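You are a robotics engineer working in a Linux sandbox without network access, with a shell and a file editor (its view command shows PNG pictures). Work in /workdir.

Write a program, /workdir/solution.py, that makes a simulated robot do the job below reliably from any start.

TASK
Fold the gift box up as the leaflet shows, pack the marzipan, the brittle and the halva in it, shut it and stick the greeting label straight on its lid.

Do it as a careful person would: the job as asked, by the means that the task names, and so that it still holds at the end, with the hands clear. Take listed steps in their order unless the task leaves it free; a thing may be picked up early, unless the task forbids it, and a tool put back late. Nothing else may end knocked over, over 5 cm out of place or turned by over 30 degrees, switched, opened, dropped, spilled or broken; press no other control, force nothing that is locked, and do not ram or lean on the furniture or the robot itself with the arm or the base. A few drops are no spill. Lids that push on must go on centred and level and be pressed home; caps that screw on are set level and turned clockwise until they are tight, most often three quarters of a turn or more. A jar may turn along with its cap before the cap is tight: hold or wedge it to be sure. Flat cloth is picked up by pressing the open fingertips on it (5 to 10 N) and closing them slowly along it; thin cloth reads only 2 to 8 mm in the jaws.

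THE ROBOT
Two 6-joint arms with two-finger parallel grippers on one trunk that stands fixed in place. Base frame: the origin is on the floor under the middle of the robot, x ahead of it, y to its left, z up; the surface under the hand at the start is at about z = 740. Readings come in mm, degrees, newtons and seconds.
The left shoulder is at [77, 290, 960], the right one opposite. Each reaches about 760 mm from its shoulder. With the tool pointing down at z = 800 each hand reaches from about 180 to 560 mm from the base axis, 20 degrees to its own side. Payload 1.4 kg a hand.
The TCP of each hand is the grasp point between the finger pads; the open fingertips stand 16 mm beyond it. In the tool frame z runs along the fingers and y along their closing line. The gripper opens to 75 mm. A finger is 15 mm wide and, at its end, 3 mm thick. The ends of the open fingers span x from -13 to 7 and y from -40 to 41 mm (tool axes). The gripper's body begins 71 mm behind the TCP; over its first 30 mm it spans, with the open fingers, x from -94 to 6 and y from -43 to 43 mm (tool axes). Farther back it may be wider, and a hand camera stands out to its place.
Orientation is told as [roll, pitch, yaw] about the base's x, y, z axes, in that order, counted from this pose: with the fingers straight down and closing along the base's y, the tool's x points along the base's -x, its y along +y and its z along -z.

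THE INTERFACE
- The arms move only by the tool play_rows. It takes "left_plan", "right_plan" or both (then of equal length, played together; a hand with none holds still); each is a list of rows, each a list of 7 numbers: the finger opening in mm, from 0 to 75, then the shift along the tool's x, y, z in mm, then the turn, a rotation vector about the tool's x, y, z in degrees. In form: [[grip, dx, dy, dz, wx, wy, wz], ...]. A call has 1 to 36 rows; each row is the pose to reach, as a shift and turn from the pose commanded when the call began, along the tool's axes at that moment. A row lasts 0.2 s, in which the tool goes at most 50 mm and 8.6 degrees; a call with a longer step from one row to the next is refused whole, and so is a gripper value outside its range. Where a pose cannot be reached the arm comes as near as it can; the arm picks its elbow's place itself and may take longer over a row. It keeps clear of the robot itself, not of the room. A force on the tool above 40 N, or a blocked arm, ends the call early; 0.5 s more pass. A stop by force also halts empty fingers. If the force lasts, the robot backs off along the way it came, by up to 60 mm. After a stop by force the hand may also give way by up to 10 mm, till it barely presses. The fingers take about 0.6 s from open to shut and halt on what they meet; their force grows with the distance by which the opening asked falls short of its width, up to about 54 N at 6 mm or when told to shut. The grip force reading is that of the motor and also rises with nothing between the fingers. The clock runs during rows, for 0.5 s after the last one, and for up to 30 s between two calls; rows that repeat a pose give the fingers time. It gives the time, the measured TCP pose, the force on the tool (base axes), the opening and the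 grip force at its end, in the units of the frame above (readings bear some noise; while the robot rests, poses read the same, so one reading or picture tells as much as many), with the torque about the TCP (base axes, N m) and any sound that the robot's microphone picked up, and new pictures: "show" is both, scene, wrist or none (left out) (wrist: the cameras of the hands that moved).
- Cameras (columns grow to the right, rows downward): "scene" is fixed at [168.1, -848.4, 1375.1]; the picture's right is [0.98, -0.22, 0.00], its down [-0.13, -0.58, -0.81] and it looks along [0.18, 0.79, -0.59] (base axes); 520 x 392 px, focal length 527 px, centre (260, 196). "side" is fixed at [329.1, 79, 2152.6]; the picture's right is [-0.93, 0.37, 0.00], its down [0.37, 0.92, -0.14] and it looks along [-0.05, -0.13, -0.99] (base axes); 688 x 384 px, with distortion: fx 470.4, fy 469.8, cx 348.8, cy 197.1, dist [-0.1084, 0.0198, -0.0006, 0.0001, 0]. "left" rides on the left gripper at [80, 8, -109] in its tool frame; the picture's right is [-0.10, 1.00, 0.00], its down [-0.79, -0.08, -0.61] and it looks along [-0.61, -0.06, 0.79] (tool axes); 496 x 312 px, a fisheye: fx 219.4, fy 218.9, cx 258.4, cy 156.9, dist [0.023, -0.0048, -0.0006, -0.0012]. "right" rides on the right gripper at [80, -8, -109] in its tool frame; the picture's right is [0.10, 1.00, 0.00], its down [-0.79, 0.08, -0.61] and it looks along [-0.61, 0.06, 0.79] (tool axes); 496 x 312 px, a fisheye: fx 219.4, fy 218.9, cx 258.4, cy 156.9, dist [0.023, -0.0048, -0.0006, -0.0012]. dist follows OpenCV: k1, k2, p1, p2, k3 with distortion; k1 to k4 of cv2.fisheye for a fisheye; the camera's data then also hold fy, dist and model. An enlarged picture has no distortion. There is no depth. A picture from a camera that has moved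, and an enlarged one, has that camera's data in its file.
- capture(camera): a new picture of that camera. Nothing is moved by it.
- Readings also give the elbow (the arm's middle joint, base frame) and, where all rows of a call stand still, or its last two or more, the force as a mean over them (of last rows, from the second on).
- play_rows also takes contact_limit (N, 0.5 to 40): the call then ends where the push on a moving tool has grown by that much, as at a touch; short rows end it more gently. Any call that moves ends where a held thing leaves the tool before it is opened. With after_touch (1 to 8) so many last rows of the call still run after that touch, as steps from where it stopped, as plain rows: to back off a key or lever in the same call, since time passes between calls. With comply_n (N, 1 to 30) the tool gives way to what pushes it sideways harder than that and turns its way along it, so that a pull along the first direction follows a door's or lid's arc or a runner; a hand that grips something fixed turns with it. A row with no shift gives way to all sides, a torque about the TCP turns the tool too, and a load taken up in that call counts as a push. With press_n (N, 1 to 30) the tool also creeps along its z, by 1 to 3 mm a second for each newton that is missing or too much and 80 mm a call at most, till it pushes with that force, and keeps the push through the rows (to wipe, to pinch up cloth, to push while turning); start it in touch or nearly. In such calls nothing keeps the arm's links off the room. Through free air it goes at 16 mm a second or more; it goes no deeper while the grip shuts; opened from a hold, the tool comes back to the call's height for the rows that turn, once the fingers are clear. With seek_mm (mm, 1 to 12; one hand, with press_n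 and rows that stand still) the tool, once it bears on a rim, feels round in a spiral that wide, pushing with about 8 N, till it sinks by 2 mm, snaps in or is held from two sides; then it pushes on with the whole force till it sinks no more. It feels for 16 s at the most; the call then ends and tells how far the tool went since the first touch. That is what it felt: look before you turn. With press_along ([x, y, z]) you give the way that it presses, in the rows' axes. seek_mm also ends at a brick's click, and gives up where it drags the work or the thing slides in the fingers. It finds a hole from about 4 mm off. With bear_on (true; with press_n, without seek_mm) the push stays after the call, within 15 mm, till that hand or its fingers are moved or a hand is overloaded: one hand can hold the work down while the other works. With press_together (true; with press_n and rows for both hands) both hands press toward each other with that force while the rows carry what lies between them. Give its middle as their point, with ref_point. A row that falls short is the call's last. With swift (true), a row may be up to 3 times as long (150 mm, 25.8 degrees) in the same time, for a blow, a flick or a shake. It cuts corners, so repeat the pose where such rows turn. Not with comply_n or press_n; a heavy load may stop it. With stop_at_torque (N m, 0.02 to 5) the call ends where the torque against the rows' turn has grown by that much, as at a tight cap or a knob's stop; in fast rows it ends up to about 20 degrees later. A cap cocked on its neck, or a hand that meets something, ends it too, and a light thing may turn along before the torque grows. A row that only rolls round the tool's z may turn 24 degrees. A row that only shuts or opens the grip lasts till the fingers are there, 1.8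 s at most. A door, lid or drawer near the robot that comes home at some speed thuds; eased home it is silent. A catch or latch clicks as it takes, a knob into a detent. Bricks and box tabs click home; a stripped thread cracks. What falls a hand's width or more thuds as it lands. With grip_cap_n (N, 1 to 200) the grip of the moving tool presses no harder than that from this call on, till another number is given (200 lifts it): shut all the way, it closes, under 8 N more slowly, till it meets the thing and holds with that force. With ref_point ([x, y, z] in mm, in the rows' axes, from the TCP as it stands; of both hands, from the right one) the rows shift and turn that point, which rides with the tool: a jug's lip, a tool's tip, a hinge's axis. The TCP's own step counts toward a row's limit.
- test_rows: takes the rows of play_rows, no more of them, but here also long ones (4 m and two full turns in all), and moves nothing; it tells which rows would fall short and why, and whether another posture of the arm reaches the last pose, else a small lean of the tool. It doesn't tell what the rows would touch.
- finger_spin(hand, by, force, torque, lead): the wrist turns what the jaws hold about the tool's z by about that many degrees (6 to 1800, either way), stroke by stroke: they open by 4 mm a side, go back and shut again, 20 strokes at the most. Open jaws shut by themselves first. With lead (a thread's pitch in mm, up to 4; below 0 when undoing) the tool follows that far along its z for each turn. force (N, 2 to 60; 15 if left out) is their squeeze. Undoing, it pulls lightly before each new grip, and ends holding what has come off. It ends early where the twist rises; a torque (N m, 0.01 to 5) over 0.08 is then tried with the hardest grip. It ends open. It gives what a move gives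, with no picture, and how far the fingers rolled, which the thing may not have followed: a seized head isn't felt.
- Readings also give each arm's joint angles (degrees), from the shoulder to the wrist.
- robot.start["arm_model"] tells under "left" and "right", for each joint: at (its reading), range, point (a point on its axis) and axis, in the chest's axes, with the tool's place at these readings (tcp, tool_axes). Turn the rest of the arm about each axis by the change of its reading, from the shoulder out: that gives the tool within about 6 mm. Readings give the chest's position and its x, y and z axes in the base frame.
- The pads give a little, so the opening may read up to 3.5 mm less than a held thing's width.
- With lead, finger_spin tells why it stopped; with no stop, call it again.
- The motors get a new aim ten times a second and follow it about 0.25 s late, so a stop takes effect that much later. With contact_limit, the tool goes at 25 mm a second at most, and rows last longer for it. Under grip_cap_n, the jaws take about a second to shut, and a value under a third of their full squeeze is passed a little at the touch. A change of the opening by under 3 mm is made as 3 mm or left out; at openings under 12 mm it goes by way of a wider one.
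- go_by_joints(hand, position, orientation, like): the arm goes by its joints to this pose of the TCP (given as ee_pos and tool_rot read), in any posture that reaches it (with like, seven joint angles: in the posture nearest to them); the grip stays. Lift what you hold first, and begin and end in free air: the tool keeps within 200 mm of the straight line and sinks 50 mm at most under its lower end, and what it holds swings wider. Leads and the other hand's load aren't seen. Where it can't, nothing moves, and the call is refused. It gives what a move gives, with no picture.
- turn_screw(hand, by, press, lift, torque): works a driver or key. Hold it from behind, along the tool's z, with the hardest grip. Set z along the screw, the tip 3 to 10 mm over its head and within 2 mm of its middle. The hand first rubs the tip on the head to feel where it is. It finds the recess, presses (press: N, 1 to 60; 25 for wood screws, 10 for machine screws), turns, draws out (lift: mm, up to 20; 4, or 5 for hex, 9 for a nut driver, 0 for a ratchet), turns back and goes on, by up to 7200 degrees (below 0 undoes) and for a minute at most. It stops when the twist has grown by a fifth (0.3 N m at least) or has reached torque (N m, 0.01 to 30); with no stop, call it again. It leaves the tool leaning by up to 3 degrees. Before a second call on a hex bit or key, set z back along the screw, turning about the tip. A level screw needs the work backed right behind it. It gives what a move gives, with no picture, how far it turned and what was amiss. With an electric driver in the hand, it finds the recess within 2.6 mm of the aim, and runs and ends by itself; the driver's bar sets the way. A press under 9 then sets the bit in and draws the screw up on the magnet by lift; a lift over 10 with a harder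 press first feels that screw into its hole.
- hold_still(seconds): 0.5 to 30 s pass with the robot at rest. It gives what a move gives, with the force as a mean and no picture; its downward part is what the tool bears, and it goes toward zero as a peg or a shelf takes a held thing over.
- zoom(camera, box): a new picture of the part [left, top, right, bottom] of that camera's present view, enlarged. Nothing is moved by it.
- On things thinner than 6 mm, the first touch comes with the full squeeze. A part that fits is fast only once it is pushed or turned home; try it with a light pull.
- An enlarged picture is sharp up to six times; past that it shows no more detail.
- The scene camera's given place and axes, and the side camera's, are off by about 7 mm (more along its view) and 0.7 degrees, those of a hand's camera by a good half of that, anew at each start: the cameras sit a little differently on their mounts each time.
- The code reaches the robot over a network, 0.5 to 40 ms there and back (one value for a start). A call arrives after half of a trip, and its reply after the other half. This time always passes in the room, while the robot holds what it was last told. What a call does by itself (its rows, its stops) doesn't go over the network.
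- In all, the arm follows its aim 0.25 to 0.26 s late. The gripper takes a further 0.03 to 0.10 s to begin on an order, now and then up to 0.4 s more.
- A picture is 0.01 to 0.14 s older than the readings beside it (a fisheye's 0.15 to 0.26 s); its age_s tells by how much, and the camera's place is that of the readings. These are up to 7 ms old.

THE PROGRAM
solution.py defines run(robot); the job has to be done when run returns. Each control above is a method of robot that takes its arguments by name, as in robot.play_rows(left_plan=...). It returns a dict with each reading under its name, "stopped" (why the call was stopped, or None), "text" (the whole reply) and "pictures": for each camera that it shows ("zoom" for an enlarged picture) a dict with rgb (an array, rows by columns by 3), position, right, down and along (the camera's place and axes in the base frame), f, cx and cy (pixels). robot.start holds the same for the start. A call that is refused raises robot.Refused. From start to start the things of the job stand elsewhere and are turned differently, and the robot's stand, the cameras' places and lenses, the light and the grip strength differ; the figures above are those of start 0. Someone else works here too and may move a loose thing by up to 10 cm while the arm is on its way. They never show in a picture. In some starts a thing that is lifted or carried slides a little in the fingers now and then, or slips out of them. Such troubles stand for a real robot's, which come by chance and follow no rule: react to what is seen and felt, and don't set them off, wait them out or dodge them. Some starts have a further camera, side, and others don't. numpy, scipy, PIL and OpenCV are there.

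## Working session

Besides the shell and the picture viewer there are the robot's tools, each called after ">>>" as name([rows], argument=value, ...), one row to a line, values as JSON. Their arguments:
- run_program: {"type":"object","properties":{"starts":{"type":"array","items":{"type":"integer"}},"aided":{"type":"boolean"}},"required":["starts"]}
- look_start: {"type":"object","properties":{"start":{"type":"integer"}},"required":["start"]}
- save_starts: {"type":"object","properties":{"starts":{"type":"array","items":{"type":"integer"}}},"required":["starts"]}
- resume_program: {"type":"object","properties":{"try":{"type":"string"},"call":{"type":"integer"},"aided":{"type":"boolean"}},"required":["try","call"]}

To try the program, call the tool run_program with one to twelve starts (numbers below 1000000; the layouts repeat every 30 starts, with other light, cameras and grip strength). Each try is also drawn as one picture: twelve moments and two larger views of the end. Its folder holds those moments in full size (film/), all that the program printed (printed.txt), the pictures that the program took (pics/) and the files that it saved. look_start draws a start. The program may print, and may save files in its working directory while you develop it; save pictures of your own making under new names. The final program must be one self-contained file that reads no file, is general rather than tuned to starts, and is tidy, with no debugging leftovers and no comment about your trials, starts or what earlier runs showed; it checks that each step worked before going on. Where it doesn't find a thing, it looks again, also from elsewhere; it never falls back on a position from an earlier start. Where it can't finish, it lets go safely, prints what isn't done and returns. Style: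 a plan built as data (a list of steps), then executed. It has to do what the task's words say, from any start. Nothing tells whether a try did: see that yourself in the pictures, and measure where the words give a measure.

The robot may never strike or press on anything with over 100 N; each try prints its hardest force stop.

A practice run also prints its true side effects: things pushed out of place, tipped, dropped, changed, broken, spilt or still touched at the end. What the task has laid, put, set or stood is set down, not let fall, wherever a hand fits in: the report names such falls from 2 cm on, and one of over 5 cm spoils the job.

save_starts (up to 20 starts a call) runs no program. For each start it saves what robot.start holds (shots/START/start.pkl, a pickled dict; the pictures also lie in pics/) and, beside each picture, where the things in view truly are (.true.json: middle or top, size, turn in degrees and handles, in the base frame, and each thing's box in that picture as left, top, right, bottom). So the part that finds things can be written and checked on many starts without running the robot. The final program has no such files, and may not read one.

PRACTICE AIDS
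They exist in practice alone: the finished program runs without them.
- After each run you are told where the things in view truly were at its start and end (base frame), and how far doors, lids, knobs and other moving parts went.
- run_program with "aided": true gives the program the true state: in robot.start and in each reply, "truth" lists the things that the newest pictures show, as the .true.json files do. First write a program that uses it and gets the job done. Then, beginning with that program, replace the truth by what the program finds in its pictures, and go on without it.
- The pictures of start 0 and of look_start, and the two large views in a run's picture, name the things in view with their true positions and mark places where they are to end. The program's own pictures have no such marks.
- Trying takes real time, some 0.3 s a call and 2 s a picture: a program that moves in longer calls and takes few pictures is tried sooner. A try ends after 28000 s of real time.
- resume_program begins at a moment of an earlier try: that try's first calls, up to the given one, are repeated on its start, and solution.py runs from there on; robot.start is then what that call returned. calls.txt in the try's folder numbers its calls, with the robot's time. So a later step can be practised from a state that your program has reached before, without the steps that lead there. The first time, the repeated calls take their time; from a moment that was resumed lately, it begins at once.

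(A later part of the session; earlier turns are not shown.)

>>> run_program(starts=[19,20,21,22,23,24], aided=true)

```text
start 19: the program ran to its end; ended at 436 s after 220 calls; force stops 1, the hardest at 40 N; side effects: none; picture: runs/188_start19/film.png
truly, at the start (base frame, mm): gift box middle [258.0, 31.0, 741.0], turned -86.0 degrees; marzipan middle [436.0, 293.0, 757.0], turned 13.0 degrees; gift box inside top [262.0, 32.0, 743.0], turned -86.0 degrees; brittle middle [412.0, 371.0, 756.0], turned 17.0 degrees; halva middle [388.0, 450.0, 757.0], turned 21.0 degrees; greeting label middle [415.0, -344.0, 815.0], turned -117.0 degrees; gift box right outer wall middle [267.0, -98.0, 741.0], turned to 0.0 degrees (shut 90.0, open 0.0); gift box right wall top middle [269.0, -133.0, 741.0], turned to 0.0 degrees (shut 90.0, open 0.0); gift box right back ear middle [358.0, -85.0, 741.0], turned to 0.0 degrees (shut 90.0, open 0.0); gift box right front ear middle [175.0, -97.0, 741.0], turned to 0.0 degrees (shut 90.0, open 0.0); gift box back wall middle [351.0, 38.0, 741.0], turned to -0.0 degrees (shut 90.0, open 0.0); gift box right inner wall middle [271.0, -167.0, 741.0], turned to 0.0 degrees (shut 90.0, open 0.0); gift box front wall middle [166.0, 25.0, 741.0], turned to 0.0 degrees (shut 90.0, open 0.0); gift box right lid wing middle [450.0, -67.0, 741.0], turned to 0.0 degrees (shut 90.0, open 0.0); gift box lid middle [442.0, 44.0, 741.0], turned to -0.0 degrees (shut 90.0, open 0.0); gift box left outer wall middle [250.0, 161.0, 741.0], turned to 0.0 degrees (shut 90.0, open 0.0)
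truly, at the end (base frame, mm): gift box middle [396.0, -24.0, 741.0], turned -76.0 degrees; marzipan middle [436.0, 293.0, 757.0], turned 13.0 degrees; gift box inside top [400.0, -23.0, 743.0], turned -76.0 degrees; brittle middle [412.0, 371.0, 756.0], turned 17.0 degrees; halva middle [388.0, 450.0, 757.0], turned 21.0 degrees; greeting label middle [415.0, -344.0, 815.0], turned -117.0 degrees; gift box front wall middle [322.0, -42.0, 769.0], turned to 61.0 degrees (shut 90.0, open 0.0); gift box right front ear middle [369.0, -130.0, 781.0], turned to 86.3 degrees (shut 90.0, open 0.0); gift box right outer wall middle [428.0, -150.0, 742.0], turned to 0.0 degrees (shut 90.0, open 0.0); gift box right back ear middle [466.0, -107.0, 780.0], turned to 84.5 degrees (shut 90.0, open 0.0); gift box left front ear middle [322.0, 58.0, 781.0], turned to 85.8 degrees (shut 90.0, open 0.0); gift box back wall middle [467.0, -6.0, 771.0], turned to 68.3 degrees (shut 90.0, open 0.0); gift box right wall top middle [436.0, -184.0, 742.0], turned to 0.9 degrees (shut 90.0, open 0.0); gift box right inner wall middle [444.0, -217.0, 742.0], turned to 0.5 degrees (shut 90.0, open 0.0); gift box left back ear middle [419.0, 82.0, 780.0], turned to 85.5 degrees (shut 90.0, open 0.0); gift box lid middle [501.0, 2.0, 856.0], turned to -0.3 degrees (shut 90.0, open 0.0)
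truly, parts that move: gift box right outer wall turns from 90 (shut) to 0 (open) degrees: 0 at the start, -0.3 to 1.5 on the way, 0 at the end; gift box right wall top turns from 90 (shut) to 0 (open) degrees: 0 at the start, 0 to 2.9 on the way, 0.9 at the end; gift box right back ear turns from 90 (shut) to 0 (open) degrees: 0 at the start, -2.1 to 143.8 on the way, 84.5 at the end; gift box right front ear turns from 90 (shut) to 0 (open) degrees: 0 at the start, -4 to 147.3 on the way, 86.3 at the end; gift box back wall turns from 90 (shut) to 0 (open) degrees: -0 at the start, -0 to 137.8 on the way, 68.3 at the end; gift box right inner wall turns from 90 (shut) to 0 (open) degrees: 0 at the start, 0 to 0.7 on the way, 0.5 at the end; gift box front wall turns from 90 (shut) to 0 (open) degrees: 0 at the start, 0 to 132.7 on the way, 61 at the end; gift box right lid wing turns from 90 (shut) to 0 (open) degrees: 0 at the start, 0 to 0.1 on the way, 0.1 at the end
END 27recover 220 ['10crease_front@103', '20slide_box@172', '22slide_box@187', '24slide_box@202', '26slide_box@217']

start 20: the program ran to its end; ended at 1003 s after 424 calls; force stops 3, the hardest at 42 N; side effects: none; picture: runs/188_start20/film.png
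truly, at the start (base frame, mm): gift box middle [268.0, -120.0, 741.0], turned -88.0 degrees; marzipan middle [515.0, 185.0, 757.0], turned 81.0 degrees; gift box inside top [272.0, -120.0, 743.0], turned -88.0 degrees; brittle middle [433.0, 192.0, 756.0], turned 85.0 degrees; halva middle [351.0, 199.0, 757.0], turned 89.0 degrees; greeting label middle [432.0, -492.0, 815.0], turned -72.0 degrees; gift box right outer wall middle [273.0, -250.0, 741.0], turned to 0.0 degrees (shut 90.0, open 0.0); gift box back wall middle [361.0, -116.0, 741.0], turned to -0.0 degrees (shut 90.0, open 0.0); gift box right back ear middle [364.0, -239.0, 741.0], turned to 0.0 degrees (shut 90.0, open 0.0); gift box right wall top middle [274.0, -284.0, 741.0], turned to 0.0 degrees (shut 90.0, open 0.0); gift box front wall middle [176.0, -123.0, 741.0], turned to 0.0 degrees (shut 90.0, open 0.0); gift box right front ear middle [181.0, -245.0, 741.0], turned to 0.0 degrees (shut 90.0, open 0.0); gift box right inner wall middle [275.0, -319.0, 741.0], turned to 0.0 degrees (shut 90.0, open 0.0); gift box lid middle [453.0, -113.0, 741.0], turned to -0.0 degrees (shut 90.0, open 0.0); gift box right lid wing middle [457.0, -224.0, 741.0], turned to 0.0 degrees (shut 90.0, open 0.0); gift box left outer wall middle [264.0, 10.0, 741.0], turned to 0.0 degrees (shut 90.0, open 0.0)
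truly, at the end (base frame, mm): gift box middle [390.0, -32.0, 741.0], turned -83.0 degrees; marzipan middle [388.0, 34.0, 752.0], turned -175.0 degrees; gift box inside top [394.0, -31.0, 743.0], turned -83.0 degrees; brittle middle [399.0, -78.0, 751.0], turned -174.0 degrees; halva middle [390.0, -18.0, 752.0], turned -175.0 degrees; greeting label middle [389.0, -39.0, 804.0], turned -84.0 degrees; gift box left wall top middle [378.0, 63.0, 805.0], turned to 88.5 degrees (shut 90.0, open 0.0); gift box right wall top middle [401.0, -126.0, 805.0], turned to 90.3 degrees (shut 90.0, open 0.0); gift box left front ear middle [344.0, 58.0, 772.0], turned to 89.5 degrees (shut 90.0, open 0.0); gift box left lid wing middle [380.0, 54.0, 779.0], turned to 92.0 degrees (shut 90.0, open 0.0); gift box left outer wall middle [378.0, 66.0, 773.0], turned to 89.6 degrees (shut 90.0, open 0.0); gift box left inner wall middle [379.0, 59.0, 774.0], turned to 90.9 degrees (shut 90.0, open 0.0); gift box right outer wall middle [402.0, -130.0, 773.0], turned to 89.6 degrees (shut 90.0, open 0.0); gift box right front ear middle [367.0, -130.0, 772.0], turned to 89.5 degrees (shut 90.0, open 0.0); gift box right lid wing middle [401.0, -116.0, 779.0], turned to 95.3 degrees (shut 90.0, open 0.0); gift box right inner wall middle [401.0, -123.0, 773.0], turned to 89.0 degrees (shut 90.0, open 0.0)
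truly, parts that move: gift box right outer wall turns from 90 (shut) to 0 (open) degrees: 0 at the start, 0 to 90.5 on the way, 89.6 at the end; gift box back wall turns from 90 (shut) to 0 (open) degrees: -0 at the start, -0 to 138 on the way, 90.7 at the end; gift box right back ear turns from 90 (shut) to 0 (open) degrees: 0 at the start, 0 to 145.8 on the way, 89.6 at the end; gift box right wall top turns from 90 (shut) to 0 (open) degrees: 0 at the start, 0 to 93.3 on the way, 90.3 at the end; gift box front wall turns from 90 (shut) to 0 (open) degrees: 0 at the start, -0.1 to 151.6 on the way, 89.4 at the end; gift box right front ear turns from 90 (shut) to 0 (open) degrees: 0 at the start, -46.8 to 145.3 on the way, 89.5 at the end; gift box right inner wall turns from 90 (shut) to 0 (open) degrees: 0 at the start, -1.2 to 110.2 on the way, 89 at the end; gift box lid turns from 90 (shut) to 0 (open) degrees: -0 at the start, -22.4 to 91.5 on the way, 91.5 at the end
DONE 424 label -1,-7,62,-1,2 7,66,10,178,0 4,-47,10,179,0 2,14,10,178,0 []

start 21: the program ran to its end; ended at 1031 s after 452 calls; force stops 0; side effects: eid box flap is still touched; picture: runs/188_start21/film.png
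truly, at the start (base frame, mm): gift box middle [409.0, 16.0, 741.0], turned -86.0 degrees; marzipan middle [442.0, 343.0, 757.0], turned -70.0 degrees; gift box inside top [413.0, 16.0, 743.0], turned -86.0 degrees; brittle middle [517.0, 377.0, 756.0], turned -66.0 degrees; halva middle [592.0, 410.0, 757.0], turned -62.0 degrees; greeting label middle [570.0, -330.0, 815.0], turned -71.0 degrees; gift box front wall middle [317.0, 9.0, 741.0], turned to 0.0 degrees (shut 90.0, open 0.0); gift box right front ear middle [327.0, -113.0, 741.0], turned to 0.0 degrees (shut 90.0, open 0.0); gift box right outer wall middle [419.0, -114.0, 741.0], turned to 0.0 degrees (shut 90.0, open 0.0); gift box left front ear middle [309.0, 131.0, 741.0], turned to 0.0 degrees (shut 90.0, open 0.0); gift box right wall top middle [422.0, -149.0, 741.0], turned to 0.0 degrees (shut 90.0, open 0.0); gift box left inner wall middle [395.0, 214.0, 741.0], turned to 0.0 degrees (shut 90.0, open 0.0); gift box left wall top middle [397.0, 180.0, 741.0], turned to 0.0 degrees (shut 90.0, open 0.0); gift box right inner wall middle [424.0, -183.0, 741.0], turned to 0.0 degrees (shut 90.0, open 0.0); gift box left outer wall middle [400.0, 145.0, 741.0], turned to 0.0 degrees (shut 90.0, open 0.0); gift box back wall middle [502.0, 23.0, 741.0], turned to -0.0 degrees (shut 90.0, open 0.0)
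truly, at the end (base frame, mm): gift box middle [286.0, -4.0, 725.0], turned -97.0 degrees; marzipan middle [278.0, 49.0, 732.0], turned -10.0 degrees; gift box inside top [288.0, -4.0, 728.0], turned -97.0 degrees; brittle middle [254.0, -68.0, 714.0], turned -10.0 degrees; halva middle [255.0, -5.0, 716.0], turned -10.0 degrees; greeting label middle [570.0, -330.0, 815.0], turned -71.0 degrees; gift box left lid wing middle [246.0, 80.0, 828.0], turned to 89.7 degrees (shut 90.0, open 0.0); gift box left wall top middle [261.0, 90.0, 784.0], turned to 89.9 degrees (shut 90.0, open 0.0); gift box left back ear middle [307.0, 85.0, 777.0], turned to 89.5 degrees (shut 90.0, open 0.0); gift box left outer wall middle [279.0, 94.0, 759.0], turned to 89.6 degrees (shut 90.0, open 0.0); gift box left inner wall middle [278.0, 87.0, 758.0], turned to 89.5 degrees (shut 90.0, open 0.0); gift box lid middle [248.0, -9.0, 841.0], turned to 27.3 degrees (shut 90.0, open 0.0); gift box left front ear middle [252.0, 95.0, 738.0], turned to 89.5 degrees (shut 90.0, open 0.0); gift box tuck flap middle [182.0, -2.0, 845.0], turned to 89.6 degrees (shut 90.0, open 0.0); gift box back wall middle [318.0, -13.0, 786.0], turned to 88.9 degrees (shut 90.0, open 0.0); gift box right back ear middle [285.0, -103.0, 762.0], turned to 89.5 degrees (shut 90.0, open 0.0)
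truly, parts that move: gift box front wall turns from 90 (shut) to 0 (open) degrees: 0 at the start, 0 to 145.7 on the way, 90.2 at the end; gift box right front ear turns from 90 (shut) to 0 (open) degrees: 0 at the start, -26.9 to 147.9 on the way, 89.6 at the end; gift box right outer wall turns from 90 (shut) to 0 (open) degrees: 0 at the start, -0.2 to 90.4 on the way, 89.6 at the end; gift box left front ear turns from 90 (shut) to 0 (open) degrees: 0 at the start, -25.8 to 151.3 on the way, 89.5 at the end; gift box right wall top turns from 90 (shut) to 0 (open) degrees: 0 at the start, 0 to 92.9 on the way, 81.5 at the end; gift box left inner wall turns from 90 (shut) to 0 (open) degrees: 0 at the start, 0 to 90.7 on the way, 89.5 at the end; gift box left wall top turns from 90 (shut) to 0 (open) degrees: 0 at the start, 0 to 98.5 on the way, 89.9 at the end; gift box right inner wall turns from 90 (shut) to 0 (open) degrees: 0 at the start, -0.2 to 101.9 on the way, 97.8 at the end
END 59recover 452 ['26lift_side@219', '52lower_lid@392', '54pin_box@412', '56pin_box@431', '58pin_box@449']

start 22: the program ran to its end; ended at 1058 s after 468 calls; force stops 1, the hardest at 40 N; side effects: none; picture: runs/188_start22/film.png
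truly, at the start (base frame, mm): gift box middle [341.0, -159.0, 741.0], turned -71.0 degrees; marzipan middle [557.0, 341.0, 757.0], turned 153.0 degrees; gift box inside top [345.0, -158.0, 743.0], turned -71.0 degrees; brittle middle [525.0, 266.0, 756.0], turned 157.0 degrees; halva middle [493.0, 191.0, 757.0], turned 161.0 degrees; greeting label middle [448.0, -483.0, 815.0], turned -95.0 degrees; gift box front wall middle [253.0, -190.0, 741.0], turned to 0.0 degrees (shut 90.0, open 0.0); gift box left front ear middle [214.0, -74.0, 741.0], turned to -0.0 degrees (shut 90.0, open 0.0); gift box left outer wall middle [298.0, -36.0, 741.0], turned to 0.0 degrees (shut 90.0, open 0.0); gift box back wall middle [429.0, -129.0, 741.0], turned to -0.0 degrees (shut 90.0, open 0.0); gift box left wall top middle [286.0, -4.0, 741.0], turned to 0.0 degrees (shut 90.0, open 0.0); gift box right front ear middle [294.0, -305.0, 741.0], turned to -0.0 degrees (shut 90.0, open 0.0); gift box right outer wall middle [384.0, -282.0, 741.0], turned to 0.0 degrees (shut 90.0, open 0.0); gift box left back ear middle [387.0, -13.0, 741.0], turned to 0.0 degrees (shut 90.0, open 0.0); gift box left inner wall middle [275.0, 29.0, 741.0], turned to 0.0 degrees (shut 90.0, open 0.0); gift box right wall top middle [395.0, -315.0, 741.0], turned to 0.0 degrees (shut 90.0, open 0.0)
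truly, at the end (base frame, mm): gift box middle [373.0, -27.0, 741.0], turned -83.0 degrees; marzipan middle [367.0, 32.0, 752.0], turned -174.0 degrees; gift box inside top [377.0, -26.0, 743.0], turned -83.0 degrees; brittle middle [379.0, -75.0, 751.0], turned -172.0 degrees; halva middle [371.0, -16.0, 752.0], turned -173.0 degrees; greeting label middle [373.0, -27.0, 804.0], turned -83.0 degrees; gift box right wall top middle [385.0, -121.0, 805.0], turned to 79.2 degrees (shut 90.0, open 0.0); gift box left wall top middle [362.0, 68.0, 804.0], turned to 91.1 degrees (shut 90.0, open 0.0); gift box right front ear middle [351.0, -125.0, 772.0], turned to 89.6 degrees (shut 90.0, open 0.0); gift box right outer wall middle [385.0, -125.0, 773.0], turned to 89.7 degrees (shut 90.0, open 0.0); gift box left front ear middle [328.0, 63.0, 772.0], turned to 89.5 degrees (shut 90.0, open 0.0); gift box right lid wing middle [384.0, -111.0, 779.0], turned to 95.3 degrees (shut 90.0, open 0.0); gift box left outer wall middle [361.0, 71.0, 773.0], turned to 89.6 degrees (shut 90.0, open 0.0); gift box left lid wing middle [363.0, 58.0, 779.0], turned to 93.5 degrees (shut 90.0, open 0.0); gift box right inner wall middle [384.0, -118.0, 775.0], turned to 100.1 degrees (shut 90.0, open 0.0); gift box left inner wall middle [362.0, 64.0, 773.0], turned to 88.3 degrees (shut 90.0, open 0.0)
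truly, parts that move: gift box front wall turns from 90 (shut) to 0 (open) degrees: 0 at the start, 0 to 146.1 on the way, 89.3 at the end; gift box left front ear turns from 90 (shut) to 0 (open) degrees: -0 at the start, -26.5 to 150 on the way, 89.5 at the end; gift box left outer wall turns from 90 (shut) to 0 (open) degrees: 0 at the start, -0.1 to 90.4 on the way, 89.6 at the end; gift box back wall turns from 90 (shut) to 0 (open) degrees: -0 at the start, -0 to 137.8 on the way, 91.1 at the end; gift box left wall top turns from 90 (shut) to 0 (open) degrees: 0 at the start, 0 to 98.5 on the way, 91.1 at the end; gift box right front ear turns from 90 (shut) to 0 (open) degrees: -0 at the start, -27.9 to 144.3 on the way, 89.6 at the end; gift box right outer wall turns from 90 (shut) to 0 (open) degrees: 0 at the start, -0.1 to 90.4 on the way, 89.7 at the end; gift box left back ear turns from 90 (shut) to 0 (open) degrees: 0 at the start, -2.4 to 143.7 on the way, 89.6 at the end
DONE 468 label 1,0,62,0,2 2,59,10,179,0 1,-48,10,-179,0 0,11,10,-180,0 ['26lift_side@267']

start 23: the program ran to its end; ended at 1020 s after 444 calls; force stops 0; side effects: none; picture: runs/188_start23/film.png
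truly, at the start (base frame, mm): gift box middle [450.0, -157.0, 741.0], turned -101.0 degrees; marzipan middle [431.0, 278.0, 757.0], turned -125.0 degrees; gift box inside top [454.0, -157.0, 743.0], turned -101.0 degrees; brittle middle [502.0, 236.0, 756.0], turned -121.0 degrees; halva middle [572.0, 194.0, 757.0], turned -117.0 degrees; greeting label middle [526.0, -475.0, 815.0], turned -83.0 degrees; gift box right front ear middle [337.0, -259.0, 741.0], turned to -0.0 degrees (shut 90.0, open 0.0); gift box front wall middle [359.0, -139.0, 741.0], turned to 0.0 degrees (shut 90.0, open 0.0); gift box right outer wall middle [426.0, -284.0, 741.0], turned to 0.0 degrees (shut 90.0, open 0.0); gift box right wall top middle [419.0, -318.0, 741.0], turned to 0.0 degrees (shut 90.0, open 0.0); gift box right inner wall middle [412.0, -352.0, 741.0], turned to 0.0 degrees (shut 90.0, open 0.0); gift box left front ear middle [384.0, -19.0, 741.0], turned to -0.0 degrees (shut 90.0, open 0.0); gift box right back ear middle [517.0, -294.0, 741.0], turned to 0.0 degrees (shut 90.0, open 0.0); gift box back wall middle [542.0, -174.0, 741.0], turned to -0.0 degrees (shut 90.0, open 0.0); gift box left outer wall middle [475.0, -29.0, 741.0], turned to 0.0 degrees (shut 90.0, open 0.0); gift box left wall top middle [482.0, 5.0, 741.0], turned to 0.0 degrees (shut 90.0, open 0.0)
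truly, at the end (base frame, mm): gift box middle [390.0, -24.0, 741.0], turned -88.0 degrees; marzipan middle [387.0, 36.0, 752.0], turned -180.0 degrees; gift box inside top [394.0, -23.0, 743.0], turned -88.0 degrees; brittle middle [391.0, -77.0, 751.0], turned 5.0 degrees; halva middle [389.0, -18.0, 752.0], turned -179.0 degrees; greeting label middle [388.0, -20.0, 804.0], turned -88.0 degrees; gift box left wall top middle [386.0, 72.0, 805.0], turned to 89.7 degrees (shut 90.0, open 0.0); gift box right wall top middle [394.0, -119.0, 805.0], turned to 87.4 degrees (shut 90.0, open 0.0); gift box left front ear middle [352.0, 70.0, 772.0], turned to 89.5 degrees (shut 90.0, open 0.0); gift box left lid wing middle [387.0, 63.0, 779.0], turned to 90.1 degrees (shut 90.0, open 0.0); gift box left outer wall middle [386.0, 75.0, 773.0], turned to 89.6 degrees (shut 90.0, open 0.0); gift box left inner wall middle [386.0, 68.0, 774.0], turned to 89.6 degrees (shut 90.0, open 0.0); gift box right outer wall middle [394.0, -122.0, 773.0], turned to 89.6 degrees (shut 90.0, open 0.0); gift box right front ear middle [359.0, -120.0, 772.0], turned to 89.5 degrees (shut 90.0, open 0.0); gift box right lid wing middle [393.0, -107.0, 779.0], turned to 99.6 degrees (shut 90.0, open 0.0); gift box right inner wall middle [393.0, -115.0, 774.0], turned to 91.9 degrees (shut 90.0, open 0.0)
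truly, parts that move: gift box right front ear turns from 90 (shut) to 0 (open) degrees: -0 at the start, -27.9 to 145.3 on the way, 89.5 at the end; gift box front wall turns from 90 (shut) to 0 (open) degrees: 0 at the start, -0.2 to 146.4 on the way, 89.3 at the end; gift box right outer wall turns from 90 (shut) to 0 (open) degrees: 0 at the start, 0 to 90.4 on the way, 89.6 at the end; gift box right wall top turns from 90 (shut) to 0 (open) degrees: 0 at the start, 0 to 90.5 on the way, 87.4 at the end; gift box right inner wall turns from 90 (shut) to 0 (open) degrees: 0 at the start, -2.5 to 109.1 on the way, 91.9 at the end; gift box left front ear turns from 90 (shut) to 0 (open) degrees: -0 at the start, -27.9 to 142 on the way, 89.5 at the end; gift box right back ear turns from 90 (shut) to 0 (open) degrees: 0 at the start, -5.5 to 155.1 on the way, 89.6 at the end; gift box back wall turns from 90 (shut) to 0 (open) degrees: -0 at the start, -0 to 138.9 on the way, 91.1 at the end
DONE 444 label -0,4,62,-0,2 1,60,10,178,0 1,-53,10,3,0 1,6,10,179,0 []

start 24: the program ran to its end; ended at 1179 s after 528 calls; force stops 0; side effects: none; picture: runs/188_start24/film.png
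truly, at the start (base frame, mm): gift box middle [348.0, -42.0, 741.0], turned -106.0 degrees; marzipan middle [378.0, 258.0, 757.0], turned 26.0 degrees; gift box inside top [352.0, -43.0, 743.0], turned -106.0 degrees; brittle middle [337.0, 328.0, 756.0], turned 30.0 degrees; halva middle [296.0, 399.0, 757.0], turned 34.0 degrees; greeting label middle [483.0, -408.0, 815.0], turned -76.0 degrees; gift box right outer wall middle [313.0, -167.0, 741.0], turned to 0.0 degrees (shut 90.0, open 0.0); gift box front wall middle [258.0, -17.0, 741.0], turned to 0.0 degrees (shut 90.0, open 0.0); gift box right front ear middle [226.0, -135.0, 741.0], turned to -0.0 degrees (shut 90.0, open 0.0); gift box back wall middle [437.0, -67.0, 741.0], turned to -0.0 degrees (shut 90.0, open 0.0); gift box right wall top middle [303.0, -201.0, 741.0], turned to 0.0 degrees (shut 90.0, open 0.0); gift box right back ear middle [403.0, -185.0, 741.0], turned to 0.0 degrees (shut 90.0, open 0.0); sweets board middle [337.0, 328.0, 744.0], turned 30.0 degrees; gift box left inner wall middle [401.0, 150.0, 741.0], turned to 0.0 degrees (shut 90.0, open 0.0); gift box right inner wall middle [294.0, -234.0, 741.0], turned to 0.0 degrees (shut 90.0, open 0.0); gift box left wall top middle [392.0, 117.0, 741.0], turned to 0.0 degrees (shut 90.0, open 0.0)
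truly, at the end (base frame, mm): gift box middle [388.0, -40.0, 741.0], turned -88.0 degrees; gift box inside top [392.0, -40.0, 743.0], turned -88.0 degrees; brittle middle [390.0, -92.0, 751.0], turned 0.0 degrees; halva middle [387.0, -30.0, 752.0], turned 0.0 degrees; greeting label middle [386.0, -44.0, 804.0], turned -88.0 degrees; gift box right wall top middle [391.0, -135.0, 805.0], turned to 88.0 degrees (shut 90.0, open 0.0); gift box left wall top middle [385.0, 55.0, 805.0], turned to 89.5 degrees (shut 90.0, open 0.0); gift box right outer wall middle [391.0, -138.0, 773.0], turned to 89.6 degrees (shut 90.0, open 0.0); gift box right lid wing middle [391.0, -124.0, 779.0], turned to 96.6 degrees (shut 90.0, open 0.0); gift box right front ear middle [357.0, -136.0, 772.0], turned to 89.5 degrees (shut 90.0, open 0.0); gift box right inner wall middle [391.0, -131.0, 774.0], turned to 91.3 degrees (shut 90.0, open 0.0); gift box left front ear middle [350.0, 54.0, 772.0], turned to 89.5 degrees (shut 90.0, open 0.0); gift box left outer wall middle [385.0, 59.0, 773.0], turned to 89.6 degrees (shut 90.0, open 0.0); gift box left lid wing middle [386.0, 42.0, 779.0], turned to 101.2 degrees (shut 90.0, open 0.0); gift box left inner wall middle [385.0, 51.0, 774.0], turned to 89.9 degrees (shut 90.0, open 0.0); gift box right back ear middle [424.0, -134.0, 771.0], turned to 89.6 degrees (shut 90.0, open 0.0)
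truly, parts that move: gift box right outer wall turns from 90 (shut) to 0 (open) degrees: 0 at the start, 0 to 90.5 on the way, 89.6 at the end; gift box front wall turns from 90 (shut) to 0 (open) degrees: 0 at the start, 0 to 148.9 on the way, 89.4 at the end; gift box right front ear turns from 90 (shut) to 0 (open) degrees: -0 at the start, -36.5 to 145.6 on the way, 89.5 at the end; gift box back wall turns from 90 (shut) to 0 (open) degrees: -0 at the start, -0 to 138.6 on the way, 90.9 at the end; gift box right wall top turns from 90 (shut) to 0 (open) degrees: 0 at the start, 0 to 96.2 on the way, 88 at the end; gift box right back ear turns from 90 (shut) to 0 (open) degrees: 0 at the start, 0 to 153.3 on the way, 89.6 at the end; gift box left inner wall turns from 90 (shut) to 0 (open) degrees: 0 at the start, 0 to 109.9 on the way, 89.9 at the end; gift box right inner wall turns from 90 (shut) to 0 (open) degrees: 0 at the start, -0.3 to 110.1 on the way, 91.3 at the end
DONE 528 label -0,-4,62,0,2 5,59,10,-1,0 2,-52,10,-2,0 1,10,10,-2,0 ['5raise_back@51', '9raise_back@74', '30roll_side@273']
```

```bash
cd /workdir; ls runs | tail -8; wc -c dev/*.py; cat dev/b.sh; cat dev/steps.py
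```

```text
dry2_
dry3_
dry4_
dry5_
dry6_
dry7_
dry8_
dry9_
  4616 dev/all.py
  5544 dev/bars.py
  1838 dev/base.py
  3244 dev/boxm.py
  1383 dev/cal.py
   449 dev/cal2.py
  1664 dev/cal3.py
  1691 dev/calfit.py
  9703 dev/core.py
  4640 dev/dbg.py
  9004 dev/drv.py
   855 dev/dry.py
  1209 dev/e1.py
  1753 dev/e10.py
  1035 dev/e11.py
  1248 dev/e12.py
  1212 dev/e13.py
  1490 dev/e14.py
  1065 dev/e15.py
   915 dev/e16.py
  1527 dev/e2.py
  1098 dev/e3.py
  1328 dev/e4.py
  1198 dev/e5.py
  1425 dev/e6.py
   197 dev/e7.py
  1473 dev/e8.py
   987 dev/e9.py
   307 dev/ed.py
  1206 dev/fchk.py
  2874 dev/fingerfit.py
 15720 dev/fold.py
   614 dev/foot.py
   959 dev/fr.py
  3297 dev/geo.py
  1090 dev/gfit.py
   969 dev/gfit2.py
  2065 dev/gfit3.py
  1442 dev/keys.py
  1741 dev/kin.py
  4397 dev/label.py
   811 dev/lay.py
  1714 dev/lib.py
  5934 dev/lid.py
   567 dev/mkset.py
  7184 dev/mot.py
  5364 dev/nav.py
  1157 dev/off.py
  3330 dev/old_vis.py
  2203 dev/ops.py
   391 dev/ortho.py
  7493 dev/pack.py
  3473 dev/place.py
  1098 dev/plan.py
   752 dev/probe.py
   641 dev/qq.py
  1703 dev/scanchk.py
  1129 dev/sh2.py
   916 dev/show.py
  7032 dev/side.py
   540 dev/st.py
  4630 dev/steps.py
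  1327 dev/swt.py
  1142 dev/tchk.py
 11428 dev/trk.py
  1885 dev/vis.py
   480 dev/vv.py
   690 dev/vw.py
  1270 dev/x1.py
   750 dev/x2.py
177506 total
#!/bin/sh
# b.sh LASTSTEP [RUNS|-] [extra python]
cd /workdir/dev; cat base.py boxm.py vis.py kin.py mot.py trk.py bars.py core.py nav.py place.py fold.py side.py pack.py lid.py label.py steps.py drv.py > ../solution.py
R=None; [ -n "$2" ] && [ "$2" != - ] && R="'$2'"
printf '%s\n' "LAST='$1'" "$3" "def run(robot): drive(robot,$R)" >> ../solution.py; python3 -m py_compile ../solution.py
from collections import Counter, namedtuple
# A stage: what it does, how to tell that it is done, the hinges that it works (with their ranges), and its steps.
Stage=namedtuple('Stage','name done hinges steps')
def folded(*sides,**least):
    """A test that one of these hinges is bent far enough, or that one of these sides is locked."""
    return lambda job:any(job.ang[hinge]>angle for hinge,angle in least.items()) or not job.locked.isdisjoint(sides)
def build_plan():
    plan=[Stage('find the blank',lambda job:job.calibrated,{},[('find_blank',),('calibrate',)]),
          Stage('find the sweets and the label',lambda job:job.label is not None,{},[('find_things',)]),
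          Stage('fold the back wall up',folded(*H,back=60,front=14),dict(back=(0,100),earBL=(0,60),earBR=(0,60)),[('drag_blank',),('prise_back_ears',),('raise_back',),('crease_back',)]),
          Stage('fold the front wall up',folded(*H,front=60,earFR=62),dict(front=(0,100),earFL=(-33,50),earFR=(-33,50)),[('lift_front',),('raise_front',),('flatten_front_ears',),('crease_front',)])]
    for h in ('right','left'):
        for wall,word in (('F','front'),('B','back')):
            ear='ear'+wall+LR[h]; plan.append(Stage(f'fold the {h} {word} ear in',folded(h,**{ear:62}),{ear:(0,100)},[('fetch_box',),('crease_ear',h,wall)]))
    for h,before,steady in (('right',[],('hold_back_wall','left')),('left',[('hold_side_wall','right')],('hold_side_wall','right'))):
        outer='outer'+LR[h]
        plan.append(Stage(f'lift the {h} side flap',folded(h,**{outer:33}),{outer:(0,90)},[('slide_box',h,372,420),*before,('lift_side',h)]))
        plan.append(Stage(f'roll the {h} side over the ears',lambda job,h=h:h in job.locked,{outer:(0,90)},[steady,('roll_side',h),('lock_side',h)]))
    for name in SWEETS:
        first=[('slide_box','lid',372,385)]*(name==SWEETS[0])
        plan.append(Stage(f'pack the {name}',lambda job,name=name:name in job.packed,{},[*first,('park','right'),('pick',name),('pack',name)]))
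    for h in ('right','left'):
        wing='wing'+LR[h]; plan.append(Stage(f'fold the {h} wing of the lid in',lambda job,wing=wing:wing in job.creased,{wing:(0,110)},[('hold_tuck',OTHER[h]),('crease_wing',h)]))
    return plan+[Stage('fold the tuck flap',folded(tuck=45,lid=30),dict(tuck=(0,100)),[('hold_tuck','right'),('pin_box','left'),('fold_tuck','right')]),
                 Stage('shut the lid',folded(lid=84),dict(lid=(-10,92),tuck=(0,100)),[('pin_box','left'),('lower_lid','right'),('press_lid','right')]),
                 Stage('stick the label on the lid',lambda job:job.labelled,{},[('take_label',),('stick_label',),('smooth_label',)])]
TRIES=4
class Job(Label):
    def withdraw(s):
        """Lets go of the card and draws both hands back the way that their fingers came."""
        s.holding=set(); queue=sorted(H,key=lambda h:-s.arm[h].goal[2,3])
        for h in queue:
            a=s.arm[h]; clear=up(back_off(a.goal,60),10)
            try:
                if h in s.bot.carrying: s.move(**{h:up(a.goal,max(0,850-tf(a.goal,TIP)[2]))})
                elif tf(a.goal,TIP)[2]<900:
                    gap=max(a.grip,min(OPEN,a.gap+20)*(a.gap>1)); s.move(kw=dict(grip_cap_n=200),**{h:[(a.goal,gap)]*3+[back_off(a.goal,15),clear,planar(0,S[h]*25,0,45)@clear]})
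            except Trouble:
                if len(queue)<5: queue.append(h)
    def perform(s,name,*args): getattr(s,name)(*args)
    def attempt(s,stage,steps):
        try:
            for step in steps: s.perform(*step)
        except (Trouble,s.robot.Refused) as trouble:
            print(f'{stage.name}: {trouble}'); s.perform('recover',stage.hinges)
    def recover(s,hinges):
        """Clears the hands and finds out afresh, from one viewpoint after another, how the box lies."""
        for rise in (0,60,-30):
            try:
                s.check_load(); s.withdraw()
                for h in H if s.calibrated else ():
                    s.travel(h,up(s.home_pose(h),rise),None if h in s.bot.carrying else OPEN)
                    if s.arm[h].lost: s.bot.resync(h)
                if s.calibrated: s.look(*H,scan=hinges)
                break
            except (Trouble,s.robot.Refused) as trouble: print(f'looking again: {trouble}')
        s.locked|={h for h in H if 'click' in s.bot.heard and s.ang['outer'+LR[h]]>82 and s.ang['top'+LR[h]]+s.ang['inner'+LR[h]]>165}
    def work(s,plan):
        tries=Counter()
        while (stage:=next((stage for stage in plan if not stage.done(s)),None)):
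            tries[stage.name]+=1; s.expect(tries[stage.name]<=TRIES,'it has been tried %d times'%TRIES)
            s.attempt(stage,stage.steps)
```

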